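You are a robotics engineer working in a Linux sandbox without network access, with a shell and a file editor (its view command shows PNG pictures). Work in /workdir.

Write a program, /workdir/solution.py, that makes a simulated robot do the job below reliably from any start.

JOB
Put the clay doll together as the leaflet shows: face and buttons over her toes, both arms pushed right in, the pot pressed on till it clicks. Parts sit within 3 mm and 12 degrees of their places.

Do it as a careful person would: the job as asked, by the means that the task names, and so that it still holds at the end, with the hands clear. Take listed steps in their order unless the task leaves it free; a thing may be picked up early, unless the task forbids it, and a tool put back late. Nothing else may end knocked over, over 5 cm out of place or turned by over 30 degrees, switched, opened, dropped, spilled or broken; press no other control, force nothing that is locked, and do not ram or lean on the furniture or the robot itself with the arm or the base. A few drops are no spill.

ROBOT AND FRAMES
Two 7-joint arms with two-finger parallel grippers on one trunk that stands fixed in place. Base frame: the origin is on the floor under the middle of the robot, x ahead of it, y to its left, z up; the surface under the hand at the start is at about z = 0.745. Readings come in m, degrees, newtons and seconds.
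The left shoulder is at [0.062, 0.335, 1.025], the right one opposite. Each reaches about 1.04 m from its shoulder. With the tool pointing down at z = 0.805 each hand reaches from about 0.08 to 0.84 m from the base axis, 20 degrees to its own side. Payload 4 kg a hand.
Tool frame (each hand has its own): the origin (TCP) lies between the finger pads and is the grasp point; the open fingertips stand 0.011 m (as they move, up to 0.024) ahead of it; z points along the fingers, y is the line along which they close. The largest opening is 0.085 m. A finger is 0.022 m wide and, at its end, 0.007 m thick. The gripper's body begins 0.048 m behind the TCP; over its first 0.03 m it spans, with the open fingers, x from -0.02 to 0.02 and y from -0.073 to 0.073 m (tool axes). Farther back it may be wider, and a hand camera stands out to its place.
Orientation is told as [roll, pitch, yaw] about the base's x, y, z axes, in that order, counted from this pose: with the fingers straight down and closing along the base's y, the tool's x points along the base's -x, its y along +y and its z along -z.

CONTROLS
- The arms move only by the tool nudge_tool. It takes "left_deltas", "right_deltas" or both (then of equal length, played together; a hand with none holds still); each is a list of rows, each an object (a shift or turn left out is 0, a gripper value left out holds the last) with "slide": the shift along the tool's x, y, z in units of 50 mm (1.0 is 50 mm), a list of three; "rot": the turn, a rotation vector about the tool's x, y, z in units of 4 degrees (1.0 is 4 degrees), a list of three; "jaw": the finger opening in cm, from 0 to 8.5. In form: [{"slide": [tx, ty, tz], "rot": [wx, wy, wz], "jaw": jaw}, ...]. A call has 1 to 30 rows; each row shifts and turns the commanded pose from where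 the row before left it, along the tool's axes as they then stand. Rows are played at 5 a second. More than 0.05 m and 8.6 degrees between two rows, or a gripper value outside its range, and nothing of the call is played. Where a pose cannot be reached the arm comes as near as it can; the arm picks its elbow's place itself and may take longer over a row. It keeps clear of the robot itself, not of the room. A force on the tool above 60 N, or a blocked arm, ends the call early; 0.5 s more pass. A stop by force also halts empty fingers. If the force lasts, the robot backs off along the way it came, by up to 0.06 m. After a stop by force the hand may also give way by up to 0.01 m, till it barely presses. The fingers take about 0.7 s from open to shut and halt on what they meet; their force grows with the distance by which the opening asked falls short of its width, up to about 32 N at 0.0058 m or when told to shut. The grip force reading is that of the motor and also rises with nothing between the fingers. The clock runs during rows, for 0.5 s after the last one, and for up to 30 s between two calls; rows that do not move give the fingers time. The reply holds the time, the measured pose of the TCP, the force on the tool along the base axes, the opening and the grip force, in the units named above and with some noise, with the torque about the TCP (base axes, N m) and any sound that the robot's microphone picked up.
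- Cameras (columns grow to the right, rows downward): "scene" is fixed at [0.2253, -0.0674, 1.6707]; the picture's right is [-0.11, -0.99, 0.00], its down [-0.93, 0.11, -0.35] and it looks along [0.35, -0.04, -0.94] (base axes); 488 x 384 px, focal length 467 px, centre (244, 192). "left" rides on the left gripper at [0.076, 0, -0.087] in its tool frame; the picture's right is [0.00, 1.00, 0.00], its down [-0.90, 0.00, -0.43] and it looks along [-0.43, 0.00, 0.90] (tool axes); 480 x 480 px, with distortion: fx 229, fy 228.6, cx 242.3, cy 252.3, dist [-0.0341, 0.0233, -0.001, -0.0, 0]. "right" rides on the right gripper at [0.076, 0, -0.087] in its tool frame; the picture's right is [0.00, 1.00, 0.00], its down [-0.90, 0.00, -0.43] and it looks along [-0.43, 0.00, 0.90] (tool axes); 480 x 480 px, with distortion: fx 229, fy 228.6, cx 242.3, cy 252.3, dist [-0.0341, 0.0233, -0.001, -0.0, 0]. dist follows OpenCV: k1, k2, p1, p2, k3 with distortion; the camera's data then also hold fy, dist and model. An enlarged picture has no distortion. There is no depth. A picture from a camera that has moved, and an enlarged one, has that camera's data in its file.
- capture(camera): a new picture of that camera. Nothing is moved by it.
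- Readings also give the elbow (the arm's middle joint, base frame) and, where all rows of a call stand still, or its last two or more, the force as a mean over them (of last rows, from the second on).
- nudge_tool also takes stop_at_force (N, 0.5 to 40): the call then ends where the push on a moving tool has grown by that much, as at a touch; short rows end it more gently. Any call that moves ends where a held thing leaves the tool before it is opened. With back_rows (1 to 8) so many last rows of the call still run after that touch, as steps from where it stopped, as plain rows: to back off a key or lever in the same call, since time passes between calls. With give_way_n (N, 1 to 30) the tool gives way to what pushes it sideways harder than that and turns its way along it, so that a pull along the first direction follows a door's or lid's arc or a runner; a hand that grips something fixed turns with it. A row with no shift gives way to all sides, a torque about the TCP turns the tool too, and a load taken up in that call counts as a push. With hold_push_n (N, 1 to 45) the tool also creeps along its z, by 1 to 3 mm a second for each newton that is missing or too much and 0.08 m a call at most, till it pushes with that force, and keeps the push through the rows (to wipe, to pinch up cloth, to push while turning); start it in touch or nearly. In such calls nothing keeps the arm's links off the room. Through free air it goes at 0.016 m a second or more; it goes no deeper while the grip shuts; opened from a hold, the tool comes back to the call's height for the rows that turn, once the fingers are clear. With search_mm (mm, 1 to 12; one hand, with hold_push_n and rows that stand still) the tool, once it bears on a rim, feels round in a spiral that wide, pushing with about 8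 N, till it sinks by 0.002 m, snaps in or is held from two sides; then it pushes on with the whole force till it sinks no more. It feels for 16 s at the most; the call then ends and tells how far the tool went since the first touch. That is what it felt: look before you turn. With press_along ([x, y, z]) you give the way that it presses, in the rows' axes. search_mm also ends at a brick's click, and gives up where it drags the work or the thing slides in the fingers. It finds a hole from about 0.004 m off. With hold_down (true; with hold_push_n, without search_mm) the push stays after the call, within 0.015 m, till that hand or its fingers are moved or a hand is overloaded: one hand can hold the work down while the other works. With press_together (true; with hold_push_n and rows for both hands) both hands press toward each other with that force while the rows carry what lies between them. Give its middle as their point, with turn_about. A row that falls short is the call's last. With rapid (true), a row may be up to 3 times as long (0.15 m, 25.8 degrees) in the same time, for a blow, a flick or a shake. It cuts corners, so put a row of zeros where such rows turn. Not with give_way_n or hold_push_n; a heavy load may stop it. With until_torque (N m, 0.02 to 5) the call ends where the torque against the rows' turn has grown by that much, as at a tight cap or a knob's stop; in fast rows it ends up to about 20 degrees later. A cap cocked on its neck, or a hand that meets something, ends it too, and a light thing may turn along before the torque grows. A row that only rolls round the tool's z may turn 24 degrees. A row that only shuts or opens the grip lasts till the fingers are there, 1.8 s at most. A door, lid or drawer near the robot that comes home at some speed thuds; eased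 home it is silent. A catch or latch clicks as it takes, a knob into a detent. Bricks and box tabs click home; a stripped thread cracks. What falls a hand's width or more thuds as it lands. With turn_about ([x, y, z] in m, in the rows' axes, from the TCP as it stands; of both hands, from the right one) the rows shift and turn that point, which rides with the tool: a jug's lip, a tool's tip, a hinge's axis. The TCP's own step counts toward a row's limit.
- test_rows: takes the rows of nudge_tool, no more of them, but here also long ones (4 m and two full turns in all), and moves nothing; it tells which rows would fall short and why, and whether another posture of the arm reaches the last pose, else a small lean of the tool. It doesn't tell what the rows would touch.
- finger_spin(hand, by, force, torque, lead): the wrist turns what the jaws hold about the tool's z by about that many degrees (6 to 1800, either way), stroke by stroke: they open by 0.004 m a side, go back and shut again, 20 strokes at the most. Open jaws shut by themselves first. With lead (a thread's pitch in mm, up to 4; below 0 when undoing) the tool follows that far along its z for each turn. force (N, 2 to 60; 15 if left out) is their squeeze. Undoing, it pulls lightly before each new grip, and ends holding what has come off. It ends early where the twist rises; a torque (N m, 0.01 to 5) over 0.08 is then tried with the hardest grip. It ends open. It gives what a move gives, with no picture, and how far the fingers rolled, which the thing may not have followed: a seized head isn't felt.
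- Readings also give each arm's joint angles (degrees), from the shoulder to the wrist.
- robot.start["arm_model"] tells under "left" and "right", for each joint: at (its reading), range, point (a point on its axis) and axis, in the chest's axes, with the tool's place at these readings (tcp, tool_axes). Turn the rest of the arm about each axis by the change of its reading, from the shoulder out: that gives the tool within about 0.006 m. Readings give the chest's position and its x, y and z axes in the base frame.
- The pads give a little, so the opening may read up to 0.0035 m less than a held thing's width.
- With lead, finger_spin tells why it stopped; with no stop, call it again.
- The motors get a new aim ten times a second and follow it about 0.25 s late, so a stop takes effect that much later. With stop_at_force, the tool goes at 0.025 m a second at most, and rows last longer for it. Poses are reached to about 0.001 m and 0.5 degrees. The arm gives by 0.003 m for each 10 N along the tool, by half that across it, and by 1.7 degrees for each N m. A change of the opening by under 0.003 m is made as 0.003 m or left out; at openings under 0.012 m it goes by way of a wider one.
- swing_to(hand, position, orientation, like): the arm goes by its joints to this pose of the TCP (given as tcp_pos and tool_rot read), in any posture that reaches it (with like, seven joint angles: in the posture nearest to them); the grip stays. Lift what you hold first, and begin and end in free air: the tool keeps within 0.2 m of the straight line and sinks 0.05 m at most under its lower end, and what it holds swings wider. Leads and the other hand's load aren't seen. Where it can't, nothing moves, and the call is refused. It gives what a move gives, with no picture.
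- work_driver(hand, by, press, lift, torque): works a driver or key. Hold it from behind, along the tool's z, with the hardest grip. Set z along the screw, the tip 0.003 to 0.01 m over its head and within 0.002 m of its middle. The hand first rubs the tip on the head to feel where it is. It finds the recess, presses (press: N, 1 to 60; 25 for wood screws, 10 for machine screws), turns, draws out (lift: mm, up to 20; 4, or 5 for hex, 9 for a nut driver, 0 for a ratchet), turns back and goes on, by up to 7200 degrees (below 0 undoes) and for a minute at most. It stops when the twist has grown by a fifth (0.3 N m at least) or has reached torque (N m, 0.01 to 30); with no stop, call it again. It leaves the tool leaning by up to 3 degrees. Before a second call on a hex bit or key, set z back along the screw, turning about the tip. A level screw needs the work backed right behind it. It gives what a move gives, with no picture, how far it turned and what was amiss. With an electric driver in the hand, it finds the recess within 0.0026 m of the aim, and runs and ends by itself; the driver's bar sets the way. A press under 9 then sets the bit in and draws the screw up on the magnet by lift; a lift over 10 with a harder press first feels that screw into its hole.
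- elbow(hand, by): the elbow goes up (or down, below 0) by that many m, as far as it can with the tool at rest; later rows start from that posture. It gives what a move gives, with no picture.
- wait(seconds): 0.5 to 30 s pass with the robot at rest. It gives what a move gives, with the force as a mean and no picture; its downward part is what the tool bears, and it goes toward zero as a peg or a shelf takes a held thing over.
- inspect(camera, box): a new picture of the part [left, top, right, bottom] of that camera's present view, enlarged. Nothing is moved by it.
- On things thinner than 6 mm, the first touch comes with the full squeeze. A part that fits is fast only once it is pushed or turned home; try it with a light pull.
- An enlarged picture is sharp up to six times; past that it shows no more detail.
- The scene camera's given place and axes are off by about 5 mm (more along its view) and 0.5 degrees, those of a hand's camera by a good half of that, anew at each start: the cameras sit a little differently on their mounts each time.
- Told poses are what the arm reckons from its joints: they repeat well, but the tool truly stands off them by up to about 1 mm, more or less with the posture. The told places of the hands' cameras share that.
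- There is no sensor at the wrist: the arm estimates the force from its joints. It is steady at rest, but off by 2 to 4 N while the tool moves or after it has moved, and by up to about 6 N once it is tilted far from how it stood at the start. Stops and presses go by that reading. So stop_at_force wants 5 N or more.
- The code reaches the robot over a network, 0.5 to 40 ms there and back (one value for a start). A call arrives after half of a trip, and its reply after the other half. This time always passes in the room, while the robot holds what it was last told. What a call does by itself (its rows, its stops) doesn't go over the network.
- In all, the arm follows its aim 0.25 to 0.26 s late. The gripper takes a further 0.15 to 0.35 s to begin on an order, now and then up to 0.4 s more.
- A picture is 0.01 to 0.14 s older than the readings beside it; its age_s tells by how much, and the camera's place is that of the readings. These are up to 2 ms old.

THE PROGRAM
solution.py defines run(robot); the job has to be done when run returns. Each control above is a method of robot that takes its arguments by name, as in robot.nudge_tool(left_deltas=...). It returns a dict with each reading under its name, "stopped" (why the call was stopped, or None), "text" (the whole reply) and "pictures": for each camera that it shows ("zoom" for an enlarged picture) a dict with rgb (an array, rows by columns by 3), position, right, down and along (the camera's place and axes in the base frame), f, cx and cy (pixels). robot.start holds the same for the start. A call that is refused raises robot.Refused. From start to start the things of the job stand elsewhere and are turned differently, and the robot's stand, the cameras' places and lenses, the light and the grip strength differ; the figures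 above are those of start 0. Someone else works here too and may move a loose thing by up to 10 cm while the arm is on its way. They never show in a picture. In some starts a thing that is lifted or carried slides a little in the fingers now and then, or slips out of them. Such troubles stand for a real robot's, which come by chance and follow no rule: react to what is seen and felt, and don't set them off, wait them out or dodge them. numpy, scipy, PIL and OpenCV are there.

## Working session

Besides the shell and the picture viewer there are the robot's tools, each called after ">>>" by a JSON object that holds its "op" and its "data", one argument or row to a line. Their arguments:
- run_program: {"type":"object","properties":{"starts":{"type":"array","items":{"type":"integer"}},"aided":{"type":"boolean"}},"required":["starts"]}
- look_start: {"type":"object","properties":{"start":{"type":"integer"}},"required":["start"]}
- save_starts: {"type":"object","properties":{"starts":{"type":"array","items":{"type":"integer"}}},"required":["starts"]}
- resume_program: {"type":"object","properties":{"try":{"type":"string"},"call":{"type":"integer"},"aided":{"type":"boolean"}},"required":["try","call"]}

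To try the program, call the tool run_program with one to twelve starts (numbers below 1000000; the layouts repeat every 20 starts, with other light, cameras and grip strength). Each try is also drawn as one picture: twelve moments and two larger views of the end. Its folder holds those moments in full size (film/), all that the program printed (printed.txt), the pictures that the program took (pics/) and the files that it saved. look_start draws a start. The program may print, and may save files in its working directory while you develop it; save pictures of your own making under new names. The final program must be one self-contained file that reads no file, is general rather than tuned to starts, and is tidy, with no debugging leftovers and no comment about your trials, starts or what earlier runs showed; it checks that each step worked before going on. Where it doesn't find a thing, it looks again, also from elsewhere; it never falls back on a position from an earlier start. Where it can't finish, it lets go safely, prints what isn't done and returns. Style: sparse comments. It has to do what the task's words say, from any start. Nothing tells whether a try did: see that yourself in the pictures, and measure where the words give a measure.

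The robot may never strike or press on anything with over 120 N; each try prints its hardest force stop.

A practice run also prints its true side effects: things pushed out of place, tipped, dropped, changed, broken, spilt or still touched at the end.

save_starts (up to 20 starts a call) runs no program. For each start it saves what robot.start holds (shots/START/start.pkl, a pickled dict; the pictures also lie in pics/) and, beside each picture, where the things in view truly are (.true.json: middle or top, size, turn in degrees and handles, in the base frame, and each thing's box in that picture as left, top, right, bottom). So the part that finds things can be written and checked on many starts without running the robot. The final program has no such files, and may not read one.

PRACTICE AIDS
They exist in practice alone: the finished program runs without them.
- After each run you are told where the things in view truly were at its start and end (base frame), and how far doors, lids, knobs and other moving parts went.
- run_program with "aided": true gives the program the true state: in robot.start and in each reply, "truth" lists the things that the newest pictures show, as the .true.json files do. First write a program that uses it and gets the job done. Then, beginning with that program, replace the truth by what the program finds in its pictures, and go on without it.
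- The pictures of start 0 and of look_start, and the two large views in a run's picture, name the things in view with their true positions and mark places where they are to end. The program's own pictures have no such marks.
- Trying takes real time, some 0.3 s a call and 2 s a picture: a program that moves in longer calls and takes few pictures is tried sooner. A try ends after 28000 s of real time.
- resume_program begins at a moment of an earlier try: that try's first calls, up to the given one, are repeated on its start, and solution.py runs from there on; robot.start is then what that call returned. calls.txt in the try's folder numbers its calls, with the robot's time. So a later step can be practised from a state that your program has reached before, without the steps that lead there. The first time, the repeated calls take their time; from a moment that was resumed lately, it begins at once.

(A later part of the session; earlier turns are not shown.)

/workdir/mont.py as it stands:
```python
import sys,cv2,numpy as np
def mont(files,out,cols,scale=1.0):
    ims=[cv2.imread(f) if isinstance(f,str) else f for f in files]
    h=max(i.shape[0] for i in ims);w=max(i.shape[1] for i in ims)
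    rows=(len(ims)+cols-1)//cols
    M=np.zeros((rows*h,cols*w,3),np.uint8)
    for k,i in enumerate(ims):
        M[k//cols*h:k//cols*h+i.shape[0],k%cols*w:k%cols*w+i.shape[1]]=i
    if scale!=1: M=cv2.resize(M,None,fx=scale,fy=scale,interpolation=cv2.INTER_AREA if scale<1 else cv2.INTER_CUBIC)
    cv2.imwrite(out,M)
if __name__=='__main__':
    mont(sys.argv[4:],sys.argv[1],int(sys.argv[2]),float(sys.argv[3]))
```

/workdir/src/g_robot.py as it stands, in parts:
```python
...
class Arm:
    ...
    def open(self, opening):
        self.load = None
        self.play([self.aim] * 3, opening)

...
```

```bash
cd /workdir && cat src/i_take.py && cat src/f_parts.py
```

```text
# ---------------------------------------------------------------- taking parts

SLACK = 11 * MM
STANDOFF = 35 * MM
HANDOVER_COST = 5


def can_share(grip, width, second, second_width):
    """Whether a second hand can take a part from the first."""
    if grip[:3, 2] @ second[:3, 2] > 0.2:
        return False
    to_second = inv(second) @ grip
    return all(gripper(second_width + b).room(apply(to_second, gripper(width + a).cloud)) > 1.5 * MM
               for a, b in ((0, 0), (SLACK, 0), (0, SLACK)))


class Handler(Lookout):
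    """Chooses grips, picks parts up and passes them from hand to hand."""

    def facing(self, arm, part, grips):
        """The grips, turned about the part as far as it looks alike, so that the hand comes from its own side."""
        turns = np.array([pose(R=turn(EZ, 360 * k / part.turns)) for k in range(part.turns)])
        tools = self.seat(part) @ turns[:, None] @ grips
        return turns[(arm.side * (tools[..., 1, 2] + 0.15 * tools[..., 1, 0])).argmin(0)] @ grips

    def grip_costs(self, arm, obstacles, tools, widths, way, leeway=0):
        """What it costs to come to each tool pose, to shut the fingers there and to go along a way."""
        costs = np.full(len(tools), np.inf)
        for k in np.flatnonzero(tools[:, 2, 2] < 0):
            T, width, rooms = tools[k], widths[k], []
            coming = [(backed(T, share * STANDOFF), width + SLACK) for share in (0, 0.5, 1)]
            for place, opening in ((T, width), *coming, (shifted(T, way / 2), width), (shifted(T, way), width)):
                rooms.append(obstacles.room(place, opening) + leeway)
                if rooms[-1] < 0:
                    break
            else:
                costs[k] = np.mean(2 / (1 + np.array(rooms) / (2 * MM)))
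        free = np.flatnonzero(np.isfinite(costs))
        if len(free):
            ends = np.array([shifted(T, way) for T in tools[free]])
            costs[free] += (arm.chain.postures(tools[free])[1] + arm.chain.postures(ends)[1]) / 2
        return costs + 3 * np.maximum(0, arm.side * tools[:, 1, 2])

    def mount_costs(self, arm, part, grips, widths, drop=1.5 * MM, leeway=0):
        seat = self.seat(part)
        outward = seat[:3, :3] @ part.outward
        tools = shifted(seat, outward * (0 if part.snaps else drop)) @ self.facing(arm, part, grips)
        _, distinct, alike = np.unique(tools.reshape(-1, 16).round(4), return_index=True, return_inverse=True, axis=0)
        costs = self.grip_costs(arm, self.obstacles([part]), tools[distinct], np.take(widths, distinct),
                                outward * (part.depth + 10 * MM), leeway)
        from_far_side = arm.side * tools[:, 1, 2] > 0.35
        return np.where(from_far_side, np.inf, costs[alike.ravel()] + 0.8 * (0.7 - tools[:, 2, 0]) ** 2)

    def lowest(self, arm):
        """How near to its seat the hand can bring its part; None if the grip won't do."""
        leeway = (1 if arm.load.snaps else 0.3) * MM
        for drop in np.array([1, 2, 3, 5, 8]) * MM:
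            if np.isfinite(self.mount_costs(arm, arm.load, arm.grip[None], [arm.opening], drop, leeway)[0]):
                return drop

    def in_stand(self, part):
        return part.side and gap(part.T, self.home(part))[0] < PEG

    def way_out(self, part):
        if self.engaged(part):
            return (part.depth + 15 * MM - self.misfit(part)[0]) * EZ
        return self.board.T[:3, :3] @ part.outward * (PEG + 5 * MM) if self.in_stand(part) else 25 * MM * EZ

    def pick_costs(self, arm, part):
        grips, widths, _ = part.grips
        tools = part.T @ grips
        return self.grip_costs(arm, self.obstacles([part]), tools, widths, self.way_out(part)) + 8 * tools[:, 2, 1] ** 2

    def ranked_grips(self, part, costs):
        """Hands and grips, by the given costs of getting them and of going on to the doll or to a handover."""
        grips, widths, risks = part.grips
        mounting = {arm: risks + self.mount_costs(arm, part, grips, widths) for arm in self.arms}
        choices = []
        for arm, cost in costs.items():
            choices += [(cost[k] + mounting[arm][k], arm, k) for k in cheapest(cost + mounting[arm], 40)]
            onward = mounting[self.other(arm)]
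            for k in cheapest(cost + risks, 400)[::5]:
                crowding = 2 * grips[:, :3, 2] @ grips[k, :3, 2] + 3 * np.abs(grips[:, :3, 1] @ grips[k, :3, 1])
                seconds = (onward[j] for j in cheapest(onward + crowding, 60)
                           if can_share(grips[k], widths[k], grips[j], widths[j]))
                choices.append((cost[k] + risks[k] + HANDOVER_COST + next(seconds, 100), arm, k))
        return [(arm, grips[k], widths[k]) for _, arm, k in sorted(choices, key=lambda choice: choice[0])]

    def grasp(self, arm, part, grip, width, play):
        """Closes in on a part while looking at it, and shuts the fingers on it."""
        arm.grip, arm.attempts = grip, 0
        arm.open(width + SLACK)
        self.travel(arm, backed(part.T @ grip, STANDOFF))
        retreat = arm.aim
        try:
            for standoff in (12 * MM, 0):
                expected = part.T
                if not follow([arm.look(part.points).of([part])], part, *play) or gap(part.T, expected)[0] > 13 * MM:
                    part.T = expected
                    raise Trouble(f"the {part.name} isn't where it was")
                goal = backed(part.T @ grip, standoff)
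                arm.move(goal, 6 * MM, pause=2)
            arm.settle(goal, 0.3 * MM, 3)
            arm.shut()
            if abs(arm.opening - width) > 5 * MM:
                raise Trouble(f"the fingers missed the {part.name}")
        except Trouble:
            part.lost = self.other(arm).load is not part
            arm.open(width + SLACK)
            arm.move(retreat, 8 * MM)
            raise

    def let_go(self, arm):
        arm.open(arm.opening + SLACK)
        arm.move(backed(arm.aim, STANDOFF), 8 * MM)

    def pick(self, part):
        choices = self.ranked_grips(part, {arm: self.pick_costs(arm, part) for arm in self.arms})
        if not choices:
            raise Trouble(f"there is no way to take the {part.name}")
        arm, grip, width = choices[0]
        self.park(self.other(arm))
        in_stand, on_doll, way = self.in_stand(part), self.engaged(part), self.way_out(part)
        self.grasp(arm, part, grip, width, ((3, 3, 0.5), 0.05 if in_stand else (0.3, 0.3, 2)))
        arm.hold(part)
        if in_stand:
            self.draw_out(arm, way)
        elif not on_doll:
            arm.move(shifted(arm.aim, way), 3 * MM)
        elif not self.take_off(arm, way):
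            raise Trouble(f"the {part.name} is fast on the doll")
        return arm

    def take_off(self, arm, way):
        """Draws the held part off the doll. If she comes along with it, it is left on her and the answer is False."""
        part, inside = arm.load, arm.aim
        before = self.doll_shift(self.whole_doll(arm))
        arm.move(shifted(inside, 12 * MM * unit(way)), 3 * MM, pause=2)
        after = self.doll_shift(self.whole_doll(arm))
        part.fast = part.snaps if before is None else after is None or np.linalg.norm(after - before) > 5 * MM
        if part.fast:
            arm.move(inside, 3 * MM)
            self.let_go(arm)
            part.lost = True
        else:
            arm.move(shifted(inside, way), 4 * MM)
        return not part.fast

    def draw_out(self, arm, way):
        """Levels an arm that sags in its stand and draws it out. The hand yields sideways, so the board stays put."""
        level = pose(arm.load.T[:3, 3], self.board.T[:3, :3])
        arm.move(level @ inv(arm.load.T) @ arm.aim)
        for _ in range(8):
            force = arm.force - arm.free_force
            arm.move(shifted(arm.aim, way / 8 + 0.1 * MM * (force - unit(way) * (force @ unit(way)))))

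    def check_load(self, arm):
        """Finds how the part sits in the fingers; with the other hand's camera too if it has slid far."""
        arm.play([arm.aim] * 2)
        part, other = arm.load, self.other(arm)
        if not follow([arm.look(part.points).of([part])], part, 2):
            self.park(other)
            self.travel(arm, pose((0.45, 0.1 * arm.side, 1.02), aim(-90 * arm.side, 45, True)))
            around = part.centre + (part.mesh.radius + 15 * MM) * directions(20)
            self.take_view(other, around, lambda rays: 8 * (rays @ arm.tool[:3, 1]) ** 2, [arm.tool])
            views = [hand.look(around) for hand in (arm, other)]
            recognise(part, views, part.centre)
            if not present(views, part):
                self.put_down(arm)
                raise Trouble(f"the {part.name} can't be made out in the fingers")
            part.face_up(-arm.tool[:3, 2])
        arm.hold(part)

    def put_down(self, arm):
        """Sets the part down on a free spot of the board."""
        part, obstacles = arm.load, self.obstacles([arm.load], self.other(arm))
        load = apply(inv(arm.grip), part.cloud)
        spots = apply(self.board.T, list(product(np.arange(-0.08, 0.09, 0.02), np.arange(-0.22, 0.23, 0.02), [0.01])))
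        spots = spots[np.argsort(-obstacles.tree.query(spots)[0])[:30]]
        axes = [aim(*angles) for angles in product(np.array([-120, -90, -60]) * arm.side, (5, 25, 45), (False, True))]
        poses = np.array([pose(spot - R @ load.mean(0) * [1, 1, 0] - ((load @ R[2]).min() + 8 * MM) * EZ, R)
                          for spot in spots for R in axes])
        costs = self.grip_costs(arm, obstacles, poses, [arm.opening] * len(poses), 25 * MM * EZ)
        for T in poses[cheapest(costs - 3 * (poses @ inv(arm.grip))[:, 2, 2] + np.linspace(0, 2, len(poses)), 1)]:
            self.travel(arm, shifted(T, 25 * MM * EZ))
            arm.move(T, 4 * MM)
            self.let_go(arm)
            part.lost = True

    def meeting(self, arm, grip, width):
        """A pose of the held part in which both hands can have it, or None."""
        other, part = self.other(arm), arm.load
        R = Rotation.random(8000, np.random.default_rng(0)).as_matrix()
        ease = sum(R @ G[:3, 2] @ unit([-0.1, -hand.side, -0.7]) for hand, G in ((arm, arm.grip), (other, grip)))
        places = [(x, self.board.T[1, 3] / 2, z) for x in (0.42, 0.5) for z in (0.87, 0.94, 1.02)]
        poses = np.array([pose(place - M @ part.mesh.centre, M) for M in R[np.argsort(-ease)[:60]] for place in places])
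        costs = arm.chain.postures(poses @ arm.grip)[1] + other.chain.postures(poses @ grip)[1] + 8 * poses[:, 2, 3]
        obstacles = self.obstacles([part])
        for T in poses[cheapest(costs, 100)]:
            if all(obstacles.room(backed(T @ G, back), opening + SLACK) > 20 * MM
                   for G, opening in ((arm.grip, arm.opening), (grip, width)) for back in (0, STANDOFF)):
                return T

    def hand_over(self, arm):
        other, part = self.other(arm), arm.load
        costs = [2 * grip[:3, 2] @ arm.grip[:3, 2] if can_share(arm.grip, arm.opening, grip, width) else np.inf
                 for grip, width in zip(*part.grips[:2])]
        for _, grip, width in self.ranked_grips(part, {other: np.array(costs)})[:20]:
            place = self.meeting(arm, grip, width)
            if place is not None:
                break
        else:
            self.put_down(arm)
            raise Trouble(f"there is no way to pass the {part.name} on")
        self.park(other)
        self.travel(arm, place @ arm.grip)
        self.check_load(arm)
        self.grasp(other, part, grip, width, (1.5, 1))
        self.let_go(arm)
        other.load, other.grip = part, grip
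        self.park(arm)
        self.check_load(other)


def cheapest(costs, count):
    return np.argsort(costs)[:min(count, np.isfinite(costs).sum())]

# ---------------------------------------------------------------- the doll's parts

class Thing:
    """A shape and its pose in the base frame; the pose doesn't count while the thing is lost."""

    def __init__(self, name, mesh, spacing=2.5 * MM, T=None):
        self.name, self.mesh, self.T = name, mesh, T
        self.cloud = mesh.cloud(spacing)
        self.turns, self.lost = 1, T is None

    @property
    def centre(self):
        return apply(self.T, self.mesh.centre)

    @property
    def points(self):
        return apply(self.T, self.cloud)


class Part(Thing):
    """A part with its place on the doll (mm), in how many turns about z it looks alike, and how it can be pinched."""

    def __init__(self, name, mesh, place, turns, pinches):
        super().__init__(name, mesh)
        self.place, self.turns, self.pinches = np.array(place) * MM, turns, pinches
        self.side = np.sign(place[1])
        self.snaps, self.fast = bool(self.side) or name == "pot", False
        self.flat = np.ptp(mesh.vertices[:, 2]) < 10 * MM
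        self.outward = self.side * EY if self.side else EZ
        self.depth = PEG if self.side else ROD_TIP - self.place[2]
        if self.side:
            self.home = pose(np.array([50, -200 + 13 * self.side, 47.5]) * MM, turn(EX, -1.9 * self.side))
        else:
            self.home = pose(np.array([*SEATS[name], 8]) * MM)

    @cached_property
    def grips(self):
        """Tool poses in the part's frame, with their openings and their costs."""
        grips = []
        for centre, axis, width, cost, spots in self.pinches:
            hand = gripper(width * MM + 1.5 * MM)
            down = unit(np.cross(axis, np.cross(axis, EZ + 0.001 * EX)))
            for sign, angle, (across, deep, risk) in product((1, -1), range(0, 360, 8 if self.side else 12), spots):
                z = turn(axis, angle) @ down
                R = np.stack([np.cross(sign * axis, z), sign * axis, z], 1)
                G = pose(np.array(centre) * MM - R @ [across * MM, 0, fingertip(width * MM) - deep * MM], R)
                if not self.side or hand.room(apply(inv(G), self.cloud)) > -0.2 * MM:
                    grips.append((G, width * MM, cost + risk))
        return tuple(np.array(column, float) for column in zip(*grips))

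    def distrust(self, grip):
        """Makes the grips dearer that are like one that has failed."""
        grips, _, risks = self.grips
        risks += 1.5 * (np.einsum("nij,ij->n", grips[:, :3, :3], grip[:3, :3]) > 2.9)

    def face_up(self, up=EZ):
        """A ring is alike on both faces, so the upper one counts as its top."""
        if self.flat and self.T[:3, 2] @ up < 0:
            self.T = self.T @ pose(2 * self.mesh.centre, turn(EX, 180))


def make_parts():
    """The parts in the leaflet's order. A pinch: middle, axis, width, cost, and spots on the pad with their costs."""
    edge = [(7.3, 3.7, 0.6), (-7.3, 3.7, 0.6), (0, 4, 0.6)]
    inner = [(5.5, 5.5, 0.3), (-5.5, 5.5, 0.3), (0, 10, 0)]

    def round_about(height, width, spots, cost=0, step=15):
        return [((0, 0, height), turn(EZ, a) @ EX, width, cost, spots) for a in range(0, 180, step)]

    def ring(name, height, place, radius, colour, trim):
        pinches = round_about(height - 2.5, 2 * radius, edge) + round_about(height - 1.3, 2 * radius, edge, 1, 30)
        return Part(name, make_ring(radius, height, colour, trim), (0, 0, place), 4, pinches)

    def arm(name, side, limb, bangle):
        line = smooth(limb, 14)
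        pinches = [((0, 6 * side, 0), turn(EY, a) @ EX, 13.7, abs(a) / 30, edge + inner) for a in (0, -20, 20)]
        for k, angle in product((3, 7, 10), range(0, 180, 30)):
            ahead = line[k + 1] - line[k - 1]
            pinches.append((line[k], turn(ahead, angle) @ unit(np.cross(ahead, EY)), 10, k / 2, edge + inner))
        return Part(name, make_arm(side, limb, bangle), SOCKET * [1, side, 1] + 72 * EZ, 1, pinches)

    bodice = [((0, 0, 19), EX, 25, 0, inner), ((0, 0, 21), EY, 33.5, 0.7, inner), ((0, 0, 16), EZ, 32, 1, inner)]
    slanted = [((0, 0, 17), turn(EZ, a) @ turn(EX, b) @ EY, 38, 0.8, inner[2:])
               for a in range(-40, 41, 20) for b in (-40, -20, 20, 40)]
    askew = [((0, 0, 11), turn(EZ, a) @ turn(EY, b) @ EX, 29, b / 15, edge)
             for a in range(0, 360, 30) for b in (15, 30)]
    pot = round_about(11, 29.7, edge + inner) + askew
    bun = [((22, 0, 14), turn(EX, a) @ EY, 14.7, 2, edge) for a in range(0, 180, 30)]
    through = [((0, 0, 17), EZ, 34, 1, inner[2:]), ((4.9, 0, 15.5), EX, 48, 2, inner)]
    head = round_about(17, 38, inner)[3:10] + slanted + bun + through
    raised = [(0.1, 6.8, 0.1), (-0.5, 17.25, 16.4), (-1, 17, 35.4), (0, 9.55, 56.65)]
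    lowered = [(-2.1, -7.2, -1.2), (-0.3, -14.2, -12.7), (-6.5, -14.8, -21.9), (-15.9, -11.05, -27.75)]
    return [Part("skirt", make_skirt(), (0, 0, 14), 4, round_about(9, 57, inner, 0, 30)),
            ring("belt", 8, 64, 14.55, "gold", beads(16, 14, 4, 1.5, "green")),
            Part("bodice", make_bodice(), (0, 0, 72), 1, bodice),
            ring("necklace", 7, 104, 11.05, "white", beads(16, 10.1, 3.5, 2.1, "white")),
            Part("head", make_head(), (0, 0, 111), 1, head),
            ring("pad", 7, 145, 12.55, "red", beads(12, 12, 3.5, 1.2, "gold")),
            Part("pot", make_pot(), (0, 0, 152.3), 24, pot),
            arm("raised arm", 1, raised, (166, 175)),
            arm("lowered arm", -1, lowered, (158, 169))]
```

```bash
cd /workdir && cat src/g_robot.py; ls runs/038_start36 | head -100 | tr '\n' ' '
```

```text
# ---------------------------------------------------------------- the robot

class Arm:
    """One arm with its camera. Rows count from the commanded pose, so that is kept in aim."""

    def __init__(self, cell, name):
        start = cell.robot.start
        self.cell, self.name = cell, name
        self.chain = Chain(start["arm_model"][name], pose(start["chest position"], np.array(start["chest axes"]).T))
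        self.side = self.chain.side
        self.rest = pose((0.45, 0.27 * self.side, 1.04), aim(-75 * self.side, 20, True))
        self.aim = self.tool
        self.lens = start["pictures"][name]
        self.mount = inv(self.tool) @ camera_pose(self.lens)
        self.trim, self.gains, self.attempts = np.eye(4), 1, 0
        self.load = self.grip = self.free_force = None

    def reading(self, key):
        return np.array(self.cell.readings[f"{self.name}_{key}"], float)

    @property
    def tool(self):
        R = Rotation.from_euler("xyz", self.reading("tool_rot"), degrees=True).as_matrix()
        return pose(self.reading("tcp_pos"), R @ TOOL_DOWN)

    @property
    def camera(self):
        return self.tool @ self.mount @ self.trim

    @property
    def joints(self):
        return np.radians(self.reading("joint angles"))

    @property
    def opening(self):
        return float(self.reading("opening"))

    @property
    def force(self):
        return self.reading("wrist_force")

    @property
    def forearm(self):
        elbow, wrist = self.chain.forward(self.joints)[2][0, [3, 5]]
        return (np.linspace(elbow, wrist, 8)[:, None] + 0.075 * directions(40)).reshape(-1, 3)

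    @property
    def carried(self):
        """Points of the load in the tool's frame."""
        return apply(inv(self.grip), self.load.cloud[::4]) if self.load else None

    def rest_beyond(self, y):
        self.rest = shifted(self.rest, self.side * max(0, y - self.side * self.rest[1, 3]) * EY)

    def rows(self, poses):
        steps = [inv(A) @ B for A, B in zip([self.aim, *poses], poses)]
        return [{"slide": (D[:3, 3] / 0.05).tolist(), "rot": (np.degrees(rotvec(D[:3, :3])) / 4).tolist()}
                for D in steps]

    def play(self, poses, jaw=None):
        for first in range(0, len(poses), 30):
            batch = poses[first:first + 30]
            rows = self.rows(batch)
            if jaw is not None:
                rows[0]["jaw"] = float(np.clip(100 * jaw, 0, 8.5))
            reply = self.cell.call("nudge_tool", **{f"{self.name}_deltas": rows})
            self.check(reply, batch[-1])

    def check(self, reply, goal):
        fault = reply["stopped"] or next((key for key in reply if "out of reach" in key), None)
        self.aim = self.tool if fault else goal
        if self.load and (self.opening < 3 * MM or "left the tool" in (fault or "")):
            fault = f"the {self.load.name} slipped out of the fingers"
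            self.load.lost, self.load = True, None
        if fault:
            raise Trouble(fault)

    def move(self, T, step=0.02, pause=0):
        self.play(between(self.aim, T, step, 6) + [T] * pause)

    def settle(self, T, within=0.2 * MM, tries=6):
        """Corrects the aim till the tool reads as T."""
        for _ in range(tries):
            distance, angle = gap(self.tool, T)
            if distance < within and angle < 0.25:
                break
            miss = inv(self.tool) @ T
            self.move(self.aim @ twist(0.7 * np.concatenate([miss[:3, 3], rotvec(miss[:3, :3])])), pause=1)

    def swing(self, T):
        like = self.chain.postures(T[None])[0][0]
        angles = Rotation.from_matrix(T[:3, :3] @ TOOL_DOWN).as_euler("xyz", degrees=True)
        reply = self.cell.call("swing_to", hand=self.name, position=T[:3, 3].tolist(), orientation=angles.tolist(),
                               like=np.degrees(like).tolist())
        self.check(reply, T)

    def open(self, opening):
        self.load = None
        self.play([self.aim] * 3, opening)

    def shut(self):
        self.free_force = self.force
        self.play([self.aim] * 4, 0)

    def hold(self, part):
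        self.load, self.grip = part, inv(part.T) @ self.tool

    def look(self, points=None, margin=6 * MM):
        """The whole picture, or the part of it that shows the points, enlarged."""
        if points is None:
            picture = self.cell.call("capture", camera=self.name)["pictures"][self.name]
            self.gains = white_balance(picture, self.gains)
        else:
            p = apply(inv(self.camera), points)
            scale = self.lens["f"] / np.maximum(p[:, 2:], 0.02)
            pixels = p[:, :2] * scale + [self.lens["cx"], self.lens["cy"]]
            low, high = (pixels - margin * scale).min(0), (pixels + margin * scale).max(0)
            size = len(self.lens["rgb"])
            half = int(np.clip((high - low).max() / 2, size / 12, size / 2))
            x, y = np.clip((low + high) / 2, half, size - half).astype(int).tolist()
            box = [x - half, y - half, x + half, y + half]
            picture = self.cell.call("inspect", camera=self.name, box=box)["pictures"]["zoom"]
        return View(picture, camera_pose(picture) @ self.trim, self.gains, self.cell.screens())


def white_balance(picture, otherwise):
    """Gains that give the board's felt its own colour."""
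    rgb = cv2.blur(np.asarray(picture["rgb"], np.float32), (5, 5))[::3, ::3].reshape(-1, 3)
    r, g, b = rgb.T
    felt = rgb[(r > 1.15 * g) & (b > 1.2 * g) & (r < 1.4 * b) & (g > 20)]
    return PURPLE / np.percentile(felt, 65, axis=0) if len(felt) > 200 else otherwise


class Obstacles:
    """Points that a hand has to keep clear of, over the board and the table."""

    def __init__(self, board, clouds):
        self.to_board, self.points = inv(board.T), np.vstack(clouds)

    @cached_property
    def tree(self):
        return cKDTree(self.points)

    def heights(self, points, tcp):
        """How high the points are over what lies under them. Far from the board and the fingers that may be clutter."""
        p = apply(self.to_board, points)
        off = (np.abs(p[:, :2]) - BOARD[:2]).max(1)
        cluttered = (off > 0.1) & (np.linalg.norm(points - tcp, axis=1) > 0.14)
        return p[:, 2] + BOARD[2] * (off > 2 * MM) - 0.09 * cluttered

    def room(self, T, opening, load=None):
        """The room that a hand at T has to spare; load holds points, in the tool's frame, of what it carries."""
        hand = gripper(opening)
        corners = hand.mesh.vertices
        room = (self.heights(apply(T, corners), T[:3, 3]) - 0.3 * MM + 0.05 * np.minimum(corners[:, 2], 0)).min()
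        if room > -3 * MM:
            room = min(room, hand.room(apply(inv(T), self.points)))
        if load is not None:
            points = apply(T, load)
            room = min(room, self.tree.query(points, distance_upper_bound=FAR)[0].min() - MM,
                       self.heights(points, T[:3, 3]).min())
        return room


class Cell:
    """The robot, what is known of the things around it, and ways to move among them."""

    def __init__(self, robot):
        self.robot, self.readings, self.clicks = robot, dict(robot.start), 0
        self.arms = [Arm(self, name) for name in HANDS]
        self.board, self.plinth = Thing("board", make_board()), Thing("plinth", make_plinth())
        self.board.cloud = self.board.cloud[self.board.cloud[:, 2] > MM]
        self.leaflet = Thing("leaflet", make_leaflet(), 10 * MM)
        self.parts, self.doll = make_parts(), [self.plinth]
        self.bodice = self.parts[2]

    def call(self, control, **arguments):
        try:
            reply = getattr(self.robot, control)(**arguments)
        except self.robot.Refused as refusal:
            raise Trouble(f"{control} was refused: {refusal}") from refusal
        self.readings.update(reply)
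        self.clicks += any(word in str(reply.get("heard")) for word in ("snap", "click"))
        for arm in self.arms:
            if arm.load:
                arm.load.T = arm.tool @ inv(arm.grip)
        return reply

    def other(self, arm):
        return self.arms[arm is self.arms[0]]

    def free_hand(self, place):
        return max((arm for arm in self.arms if not arm.load), key=lambda arm: arm.side * place[1])

    def seat(self, part):
        """The pose that a part has on the finished doll."""
        return self.bodice.T @ pose(part.place - self.bodice.place) if part.side else self.plinth.T @ pose(part.place)

    def home(self, part):
        """The pose that a part has in the kit."""
        return self.board.T @ part.home

    def known(self):
        """Things with their poses. A lost part may be where it began or, if it is next in turn, on the doll."""
        things = [thing for thing in (self.board, self.leaflet, self.plinth) if thing.T is not None]
        things += [part for part in self.parts if part in self.doll or not part.lost]
        due = [part for part in self.parts if part not in self.doll and self.plinth in things][:1]
        return [*((thing, thing.T) for thing in things), *((part, self.seat(part)) for part in due if part.lost),
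                *((part, self.home(part)) for part in self.parts if due and part not in things)]

    def screens(self):
        return self.known() + [(gripper(arm.opening), arm.tool) for arm in self.arms]

    def obstacles(self, without=(), hand=None, more=()):
        clouds = [apply(T, thing.cloud) for thing, T in self.known() if thing not in without]
        if hand:
            clouds += [apply(hand.tool, gripper(hand.opening).cloud), hand.forearm]
        return Obstacles(self.board, [*clouds, *more])

    def routes(self, arm, goal):
        """Ways to a pose as lists of legs: the direct one first, then wider and wider ones."""
        start = arm.aim
        distance, angle = gap(start, goal)
        if distance < 0.1 and angle < 25:
            yield [between(start, goal, 0.015, 5)]
        lowest = min(start[2, 3], goal[2, 3])
        for detour, rise, back in product(([], [arm.rest]), (0, 0.04, 0.08, 0.13, 0.18, 0.24, 0.3), (0, 0.05)):
            ends = [[backed(T, back)] * (back > 0) for T in (start, goal)]
            for end, T in zip(ends, (backed(start, back), backed(goal, back))):
                end += [shifted(T, (lowest + rise - T[2, 3]) * EZ)] * bool(T[2, 3] < lowest + rise)
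            leaving, coming = [start, *ends[0]], [*ends[1][::-1], goal]
            here, reached = arm.chain.solve(leaving[-1][None], [arm.joints])
            stops = [*detour, coming[0]]
            postures, strains = arm.chain.postures(np.array(stops))
            if reached[0] and np.isfinite(strains).all():
                up, down = ([between(A, B, 0.02, 5) for A, B in zip(way, way[1:])] for way in (leaving, coming))
                yield up + [arm.chain.sweep(a, b) + [T] for a, b, T in zip([*here, *postures], postures, stops)] + down

    def travel(self, arm, goal):
        """Takes the hand to a pose through free air, and lets it come to rest."""
        distance, angle = gap(arm.aim, arm.tool)
        if distance > 8 * MM or angle > 3:
            arm.aim = arm.tool
        obstacles, load = self.obstacles([arm.load], self.other(arm)), arm.carried
        ends = [(T[:3, 3], obstacles.room(T, arm.opening, load)) for T in (arm.aim, goal)]
        if ends[1][1] < -MM:
            raise Trouble(f"there is no room for the {arm.name} hand")

        def tightness(T):
            wanted = min(18 * MM, *(room + 0.1 * np.linalg.norm(T[:3, 3] - p) for p, room in ends))
            return (wanted - obstacles.room(T, arm.opening, load)) / (max(wanted, 0) + 2 * MM)

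        best, route = 0.75, None
        for legs in self.routes(arm, goal):
            poses = sum(legs, [])
            passed = list(takewhile(lambda value: value < best, map(tightness, poses)))
            if len(passed) == len(poses):
                best, route = max(passed), legs
            if best < 0.3:
                break
        if not route:
            raise Trouble(f"the {arm.name} hand has no free way")
        for leg in route[:-1] + [route[-1] + [goal] * 2]:
            arm.play(leg)

    def park(self, *arms):
        for arm in arms:
            if gap(arm.aim, arm.rest)[0] > 5 * MM:
                self.travel(arm, arm.rest)
            if np.abs(arm.joints - arm.chain.postures(arm.rest[None])[0]).max() > 0.5:
                arm.swing(arm.rest)

    def take_view(self, arm, points, dislike, keep_off=(), distance=0.19):
        """Brings a hand's camera to where it sees the points; dislike gives the cost of each line of sight.

        keep_off lists poses that the other hand is about to take."""
        other, target = self.other(arm), points.mean(0)
        axes = np.array([aim(*angles) for angles in product(range(0, 360, 15), range(5, 80, 10), (True, False))])
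        sights = unit([(x, y, 1) for x in (-0.45, 0, 0.45) for y in (-0.6, -0.3, 0)])
        cameras = np.array([arm.mount[:3, 3] + d * arm.mount[:3, :3] @ sight
                            for d in (distance, 1.25 * distance, 1.6 * distance) for sight in sights])
        rays = np.einsum("nij,mj->nmi", axes, cameras - arm.mount[:3, 3])
        cost = dislike(unit(rays)) + 2 * np.linalg.norm(rays, axis=2) / distance + np.tile(4 * (1 - sights[:, 2]), 3)
        cost += 2 * np.maximum(0, arm.side * axes[:, 1, 2:])
        obstacles = self.obstacles([arm.load], other, [apply(T, gripper(other.opening).cloud) for T in keep_off])
        screens = [(gripper(other.opening), T) for T in keep_off[:1]] + [(self.leaflet, self.leaflet.T)]
        order = np.argsort(cost.ravel())
        for first in range(0, 3000, 600):
            n, m = np.unravel_index(order[first:first + 600], cost.shape)
            poses = np.array([pose(target - R @ camera, R) for R, camera in zip(axes[n], cameras[m])])
            total = cost[n, m] + arm.chain.postures(poses)[1]
            for T in poses[np.argsort(total)[:np.isfinite(total).sum()]]:
                eye = apply(T, arm.mount[:3, 3])
                hidden = (thing.mesh.hides(apply(inv(F), eye), apply(inv(F), points)).mean() for thing, F in screens)
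                if obstacles.room(T, arm.opening) > 15 * MM and max(hidden) <= 0.4:
                    return self.travel(arm, T)
        raise Trouble("there is no place to look from")
calls.txt d0010_000_fingers.jpg d0016_001_fingers.jpg d0021_002_leaflet.jpg d0055_003_plinth.jpg d0055_004_skirt.jpg d0055_005_belt.jpg d0055_006_bodice.jpg d0055_007_necklace.jpg d0055_008_head.jpg d0055_009_pad.jpg d0055_010_pot.jpg d0055_011_raised_arm.jpg d0055_012_lowered_arm.jpg d0058_013_over.jpg d0065_014_head.jpg d0070_015_over.jpg d0077_016_pot.jpg d0086_017_skirt.jpg d0088_018_skirt.jpg d0096_019_skirt.jpg d0099_020_plinth.jpg d0108_021_plinth.jpg d0109_022_skirt.jpg d0109_023_skirt.jpg d0114_024_over.jpg d0121_025_skirt.jpg d0125_026_skirt.jpg d0127_027_skirt.jpg d0135_028_skirt.jpg d0140_029_skirt.jpg d0144_030_skirt.jpg d0146_031_skirt.jpg d0157_032_skirt.jpg d0161_033_plinth.jpg d0167_034_shift.jpg d0171_035_skirt.jpg d0171_036_skirt.jpg d0171_037_rel.jpg d0177_038_skirt.jpg d0177_039_skirt.jpg d0177_040_rel.jpg d0181_041_skirt.jpg d0181_042_skirt.jpg d0181_043_rel.jpg d0185_044_skirt.jpg d0185_045_skirt.jpg d0185_046_rel.jpg d0189_047_skirt.jpg d0189_048_skirt.jpg d0189_049_rel.jpg d0193_050_skirt.jpg d0197_051_plinth.jpg d0200_052_shift.jpg d0204_053_skirt.jpg d0204_054_skirt.jpg d0204_055_rel.jpg d0210_056_skirt.jpg d0210_057_skirt.jpg d0210_058_rel.jpg d0214_059_skirt.jpg d0214_060_skirt.jpg d0214_061_rel.jpg d0264_062_plinth.jpg d0273_063_plinth.jpg d0277_064_plinth.jpg d0286_065_plinth.jpg d0290_066_plinth.jpg d0299_067_plinth.jpg d0303_068_plinth.jpg d0312_069_plinth.jpg d0316_070_plinth.jpg d0325_071_plinth.jpg d0329_072_plinth.jpg d0338_073_plinth.jpg d0342_074_plinth.jpg d0351_075_plinth.jpg d0355_076_plinth.jpg film film.png log.txt pics printed.txt solution.py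 state_101.pkl state_189.pkl state_264.pkl state_277.pkl state_290.pkl state_303.pkl state_316.pkl state_329.pkl state_342.pkl state_355.pkl state_77.pkl 
```

```bash
cd /workdir/runs/038_start36 && ../../py ../../mont.py /tmp/a.png 2 0.8 d0167_034_shift.jpg d0200_052_shift.jpg d0277_064_plinth.jpg d0273_063_plinth.jpg; python3 -c "
from PIL import Image
for f in ['d0167_034_shift.jpg','d0210_058_rel.jpg']: print(Image.open(f).size)"; cat ../../dbg.py
```

```text
(480, 480)
(2880, 480)

# ---- development only
import resource,time,pickle,traceback,sys
np.set_printoptions(precision=2,suppress=True,linewidth=200)
D=dict(cell=None,n=0,calls=0,verbose=0,pics=1,truth={})
def log(*a): print(f"[{D['calls']} {D['cell'].readings['time']:.0f}s]",*a,flush=True)
def ypr(T): return Rotation.from_matrix(T[:3,:3]).as_euler('xyz',degrees=True)
def draw(v):
    im=(255*(v.rgb[...,::-1]/255.)**.75).astype(np.uint8).copy()
    for g in v.groups:
      for t in g:
        for p,o in zip(v.project(v.outline(t)[0]),v.support(t)): cv2.circle(im,tuple(np.rint(p*8).astype(int)),6,(0,255,0) if o else (255,255,0),-1,cv2.LINE_AA,3)
    return im
def shot(views,tag):
    if not D['pics']: return
    ims=[cv2.resize(draw(v),(480,480)) for v in views];cols=min(len(ims),6);ims+=[ims[0]*0]*(-len(ims)%cols)
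    cv2.imwrite(f"d{D['calls']:04d}_{D['n']:03d}_{tag.replace(' ','_')}.jpg",np.vstack([np.hstack(ims[k:k+cols]) for k in range(0,len(ims),cols)]));D['n']+=1
def tru(t):
    for n,x in D['truth'].items():
        if n.endswith(t.name): return f"TRUE d{(t.centre-x['centre'])*1000} yaw {x['yaw']+90} tilt {x['tilt']}"
    return ''
def desc(t): return f"{t.name} {t.T[:3,3]*1000} {ypr(t.T)} {tru(t)}"
def wrap(owner,name,after=None,before=None):
    f=owner[name] if isinstance(owner,dict) else getattr(owner,name)
    def g(*a,**k):
        if before: before(*a,**k)
        try: r=f(*a,**k)
        except Trouble as e:
            if not hasattr(e,'told'): e.told=1;log('TROUBLE in',name,':',e);D['args']=[x for x in a if isinstance(x,np.ndarray)];save_state(D['cell'],'')
            raise
        if after: after(r,*a,**k)
        return r
    if isinstance(owner,dict): owner[name]=g
    else: setattr(owner,name,g)
wrap(Cell,'__init__',lambda r,s,*a:D.update(cell=s))
def _call(r,s,c,**k):
    D['calls']+=1
    for t in r.get('truth') or []: D['truth'][t['name']]=t
    ex={k:v for k,v in r.items() if k=='heard' or 'reach' in k or k=='stopped' and v}
    if ex: log('  !',c,ex)
wrap(Cell,'call',_call)
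def _play(r,a,poses,jaw=None):
    if D['verbose'] or np.abs(a.force).max()>9 and sys._getframe(3).f_code.co_name not in('step','close_in') or sys._getframe(3).f_code.co_name=='draw_out' and np.abs(a.force).max()>4.5: log('   ',a.name[0],sys._getframe(2).f_code.co_name,len(poses),a.tool[:3,3]*1000,'off',(a.tool[:3,3]-a.aim[:3,3])*1000,f'{gap(a.tool,a.aim)[1]:.1f}','F',a.force,'w',a.opening)
wrap(Arm,'play',_play)
def _travel(r,s,a,goal):
    q=a.chain.postures(goal[None]);z=goal[:3,2]
    if D['verbose']>=0: log('  travel',a.name,goal[:3,3]*1000,f'az {np.degrees(np.arctan2(z[1],z[0])):.0f} tilt {np.degrees(np.arccos(-z[2])):.0f} cam {goal[2,0]:.1f}',np.degrees(a.joints).round(),np.degrees(q[0][0]-a.joints).round(),q[1])
wrap(Cell,'travel',_travel)
wrap(Cell,'take_view')
def _present(r,views,t):
    log('present' if r else 'ABSENT',f'{agreement(views,t):.2f} {colouring(views,t):.2f}',desc(t));shot(views,t.name)
wrap(globals(),'present',_present)
wrap(globals(),'sightings',lambda r,t,views,l:(log('sightings',t.name,np.array(r)*1000),shot(views,'over')))
wrap(Lookout,'calibrate',lambda r,s,a:(log('trim',a.name,a.trim[:3,3]*1000,ypr(a.trim),np.array([agreement([v],g[0]) for v in r for g in v.groups])),shot(r,'fingers')))
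wrap(Lookout,'inspect_kit',lambda r,s,f:[log('trim',a.name,a.trim[:3,3]*1000,ypr(a.trim)) for a in s.arms]+[])
wrap(Lookout,'find_leaflet',lambda r,s,views:(log(desc(s.board),desc(s.leaflet)),shot([v.of([s.leaflet],[s.board]) for v in views],'leaflet')))
def _rel(now,f,*k):
    s=f.job;p=f.part;R=inv(s.seat(p))@p.T;views=f.own_views+f.side_views+now
    log('  REL',R[:3,3]*1000,ypr(R),'doll',ypr(s.plinth.T)[2].round(1),tru(s.plinth));shot(views,'rel')
wrap(Fitting,'measure',_rel)
def _step(r,f,way,offset=0,steering=0):
    a=f.arm;m=(a.tool-f.station(f.out))[:3,3]*1000;x=''
    if f.part.side and D['truth']:
        b,p=D['truth']['doll bodice'],D['truth'][f.part.name];x=f"bod {(b['centre']-f.job.parts[2].centre)*1000} t{b['tilt']} rel {np.subtract(p['centre'],b['centre'])*1000} H {f.helper.force} tilt {p['tilt']} yaw {p['yaw']-b['yaw']:.0f} w {a.opening*1000:.1f} by {(b['centre']-f.job.parts[2].centre)[1]*1000:.0f}"
    log(f'   out {f.out*1000:.1f} push {f.push:.1f} miss',m.round(1),f'{gap(a.tool,f.station(0))[1]:.1f} F',a.force,x)
wrap(Fitting,'step',_step)
def _close(r,q,way,wiggle=0):
    j=q.job;x='';T=D['truth']
    if T:
        b=T['doll bodice'];x=f"t{b['tilt']} y{b['yaw']+90:.0f} "+' '.join(f"{np.subtract(T[n]['centre'],b['centre'])*1000} t{T[n]['tilt']} y{T[n]['yaw']-b['yaw']:.0f}" for n in('raised arm','lowered arm') if np.linalg.norm(np.subtract(T[n]['centre'],b['centre']))<.07)
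    log(f"   gain {q.gain*1000:.1f} push {q.push:.1f}{'~' if wiggle else ''}",*((q.tips-q.start)*1000).round(1),*[f'{a.opening*1000:.1f}' for a in j.arms],x)
wrap(Squeeze,'close_in',_close)
def _grasp(s,a,p,g,w,play):
    z=(p.T@g)[:3,2];log('GRASP',p.name,a.name,f'az {np.degrees(np.arctan2(z[1],z[0])):.0f} tilt {np.degrees(np.arccos(-z[2])):.0f}','axis',g[:3,1],'centre in tool',apply(inv(g),p.mesh.centre)*1000)
wrap(Handler,'grasp',lambda r,s,a,*k:log('  shut',a.opening,a.force),_grasp)
import glob,os
def save_state(j,tag):
    st=dict(start=j.robot.start,readings={k:v for k,v in j.readings.items() if k!='pictures'},things={t.name:(t.T,t.lost) for t in (j.board,j.leaflet,j.plinth,*j.parts)},
      doll=[t.name for t in j.doll],arms=[(a.aim,a.trim,a.gains,a.load and a.load.name,a.grip) for a in j.arms],calls=D['calls'],truth=D['truth'],args=D.get('args'))
    pickle.dump(st,open(f"state_{D['calls']}.pkl",'wb'));tag and log('=== SAVED',tag)
class Proxy:
    def __init__(s,r,start): s.r,s.start=r,start
    def __getattr__(s,k): return getattr(s.r,k)
def restore(st,robot):
    j=Job0(Proxy(robot,st['start']));j.readings.update(st['readings']);by={t.name:t for t in (j.board,j.leaflet,j.plinth,*j.parts)}
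    for n,(T,l) in st['things'].items(): by[n].T,by[n].lost=T,l
    j.doll=[by[n] for n in st['doll']]
    for a,(a.aim,a.trim,a.gains,l,a.grip) in zip(j.arms,st['arms']): a.load=by.get(l)
    D.update(calls=st['calls'],truth=st['truth']);j.survey=lambda:None
    return j
wrap(Job,'survey',lambda r,j:save_state(j,'survey'))
wrap(Job,'put_on',lambda r,j,p:D.get('saved')==D['calls'] or (save_state(j,p.name),D.update(saved=D['calls'])))
Job0=Job
def Job(robot):
    s=robot.start
    if s['time']<1: return Job0(robot)
    for f in sorted(glob.glob('/workdir/runs/*/state_*.pkl'),key=os.path.getmtime)[::-1]:
        st=pickle.load(open(f,'rb'));r=st['readings']
        if abs(r['time']-s['time'])<3 and all(np.abs(np.subtract(r[h+'_joint angles'],s[h+'_joint angles'])).max()<0.5 for h in HANDS):
            print('restored',f);return restore(st,robot)
    raise SystemExit('no state')
wrap(Lookout,'check_seat',lambda r,s,a,p:log('SEAT',p.name,r,np.array(s.misfit(p))*[1000,1000,1]))
wrap(Handler,'take_off',lambda r,*a:log('TAKEN OFF',r));wrap(Lookout,'doll_shift',lambda r,s,v:(log('  shift',r if r is None else r*1000),r is None and shot([v],'shift')))
for n in('put_down','hand_over','find','find_doll'): wrap(Job0,n,None,lambda *a,n=n:log('>>>',n.upper()))
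wrap(Job0,'put_on');wrap(Fitting,'carry_out')
wrap(Fitting,'brace',lambda r,f:log('  braced',f.helper.opening,f.helper.force,f.arm.force))
run0=run
def run(robot):
    t=time.time();out=sys.stdout;sys.stdout=open('log.txt','w')
    try: run0(robot)
    except Exception: traceback.print_exc(file=sys.stdout);raise
    finally:
        sys.stdout.close();sys.stdout=out
        print(' | '.join(l.strip()[:70].replace('Trying again: ','') for l in open('log.txt') if l[0] not in '[ ')[-500:],f'{time.time()-t:.0f}s cpu {time.process_time():.0f}s {resource.getrusage(0).ru_maxrss//1024}MB')
python3.13: can't open file '/workdir/../../mont.py': [Errno 2] No such file or directory
```

View /tmp/a.png

```text
The path /tmp/a.png does not exist. Please provide a valid path.
```

```bash
cd /workdir; R=runs/038_start36; ./py mont.py /tmp/a.png 2 1 $R/d0167_034_shift.jpg $R/d0200_052_shift.jpg $R/d0277_064_plinth.jpg $R/d0273_063_plinth.jpg
```

```text
(no output)
```

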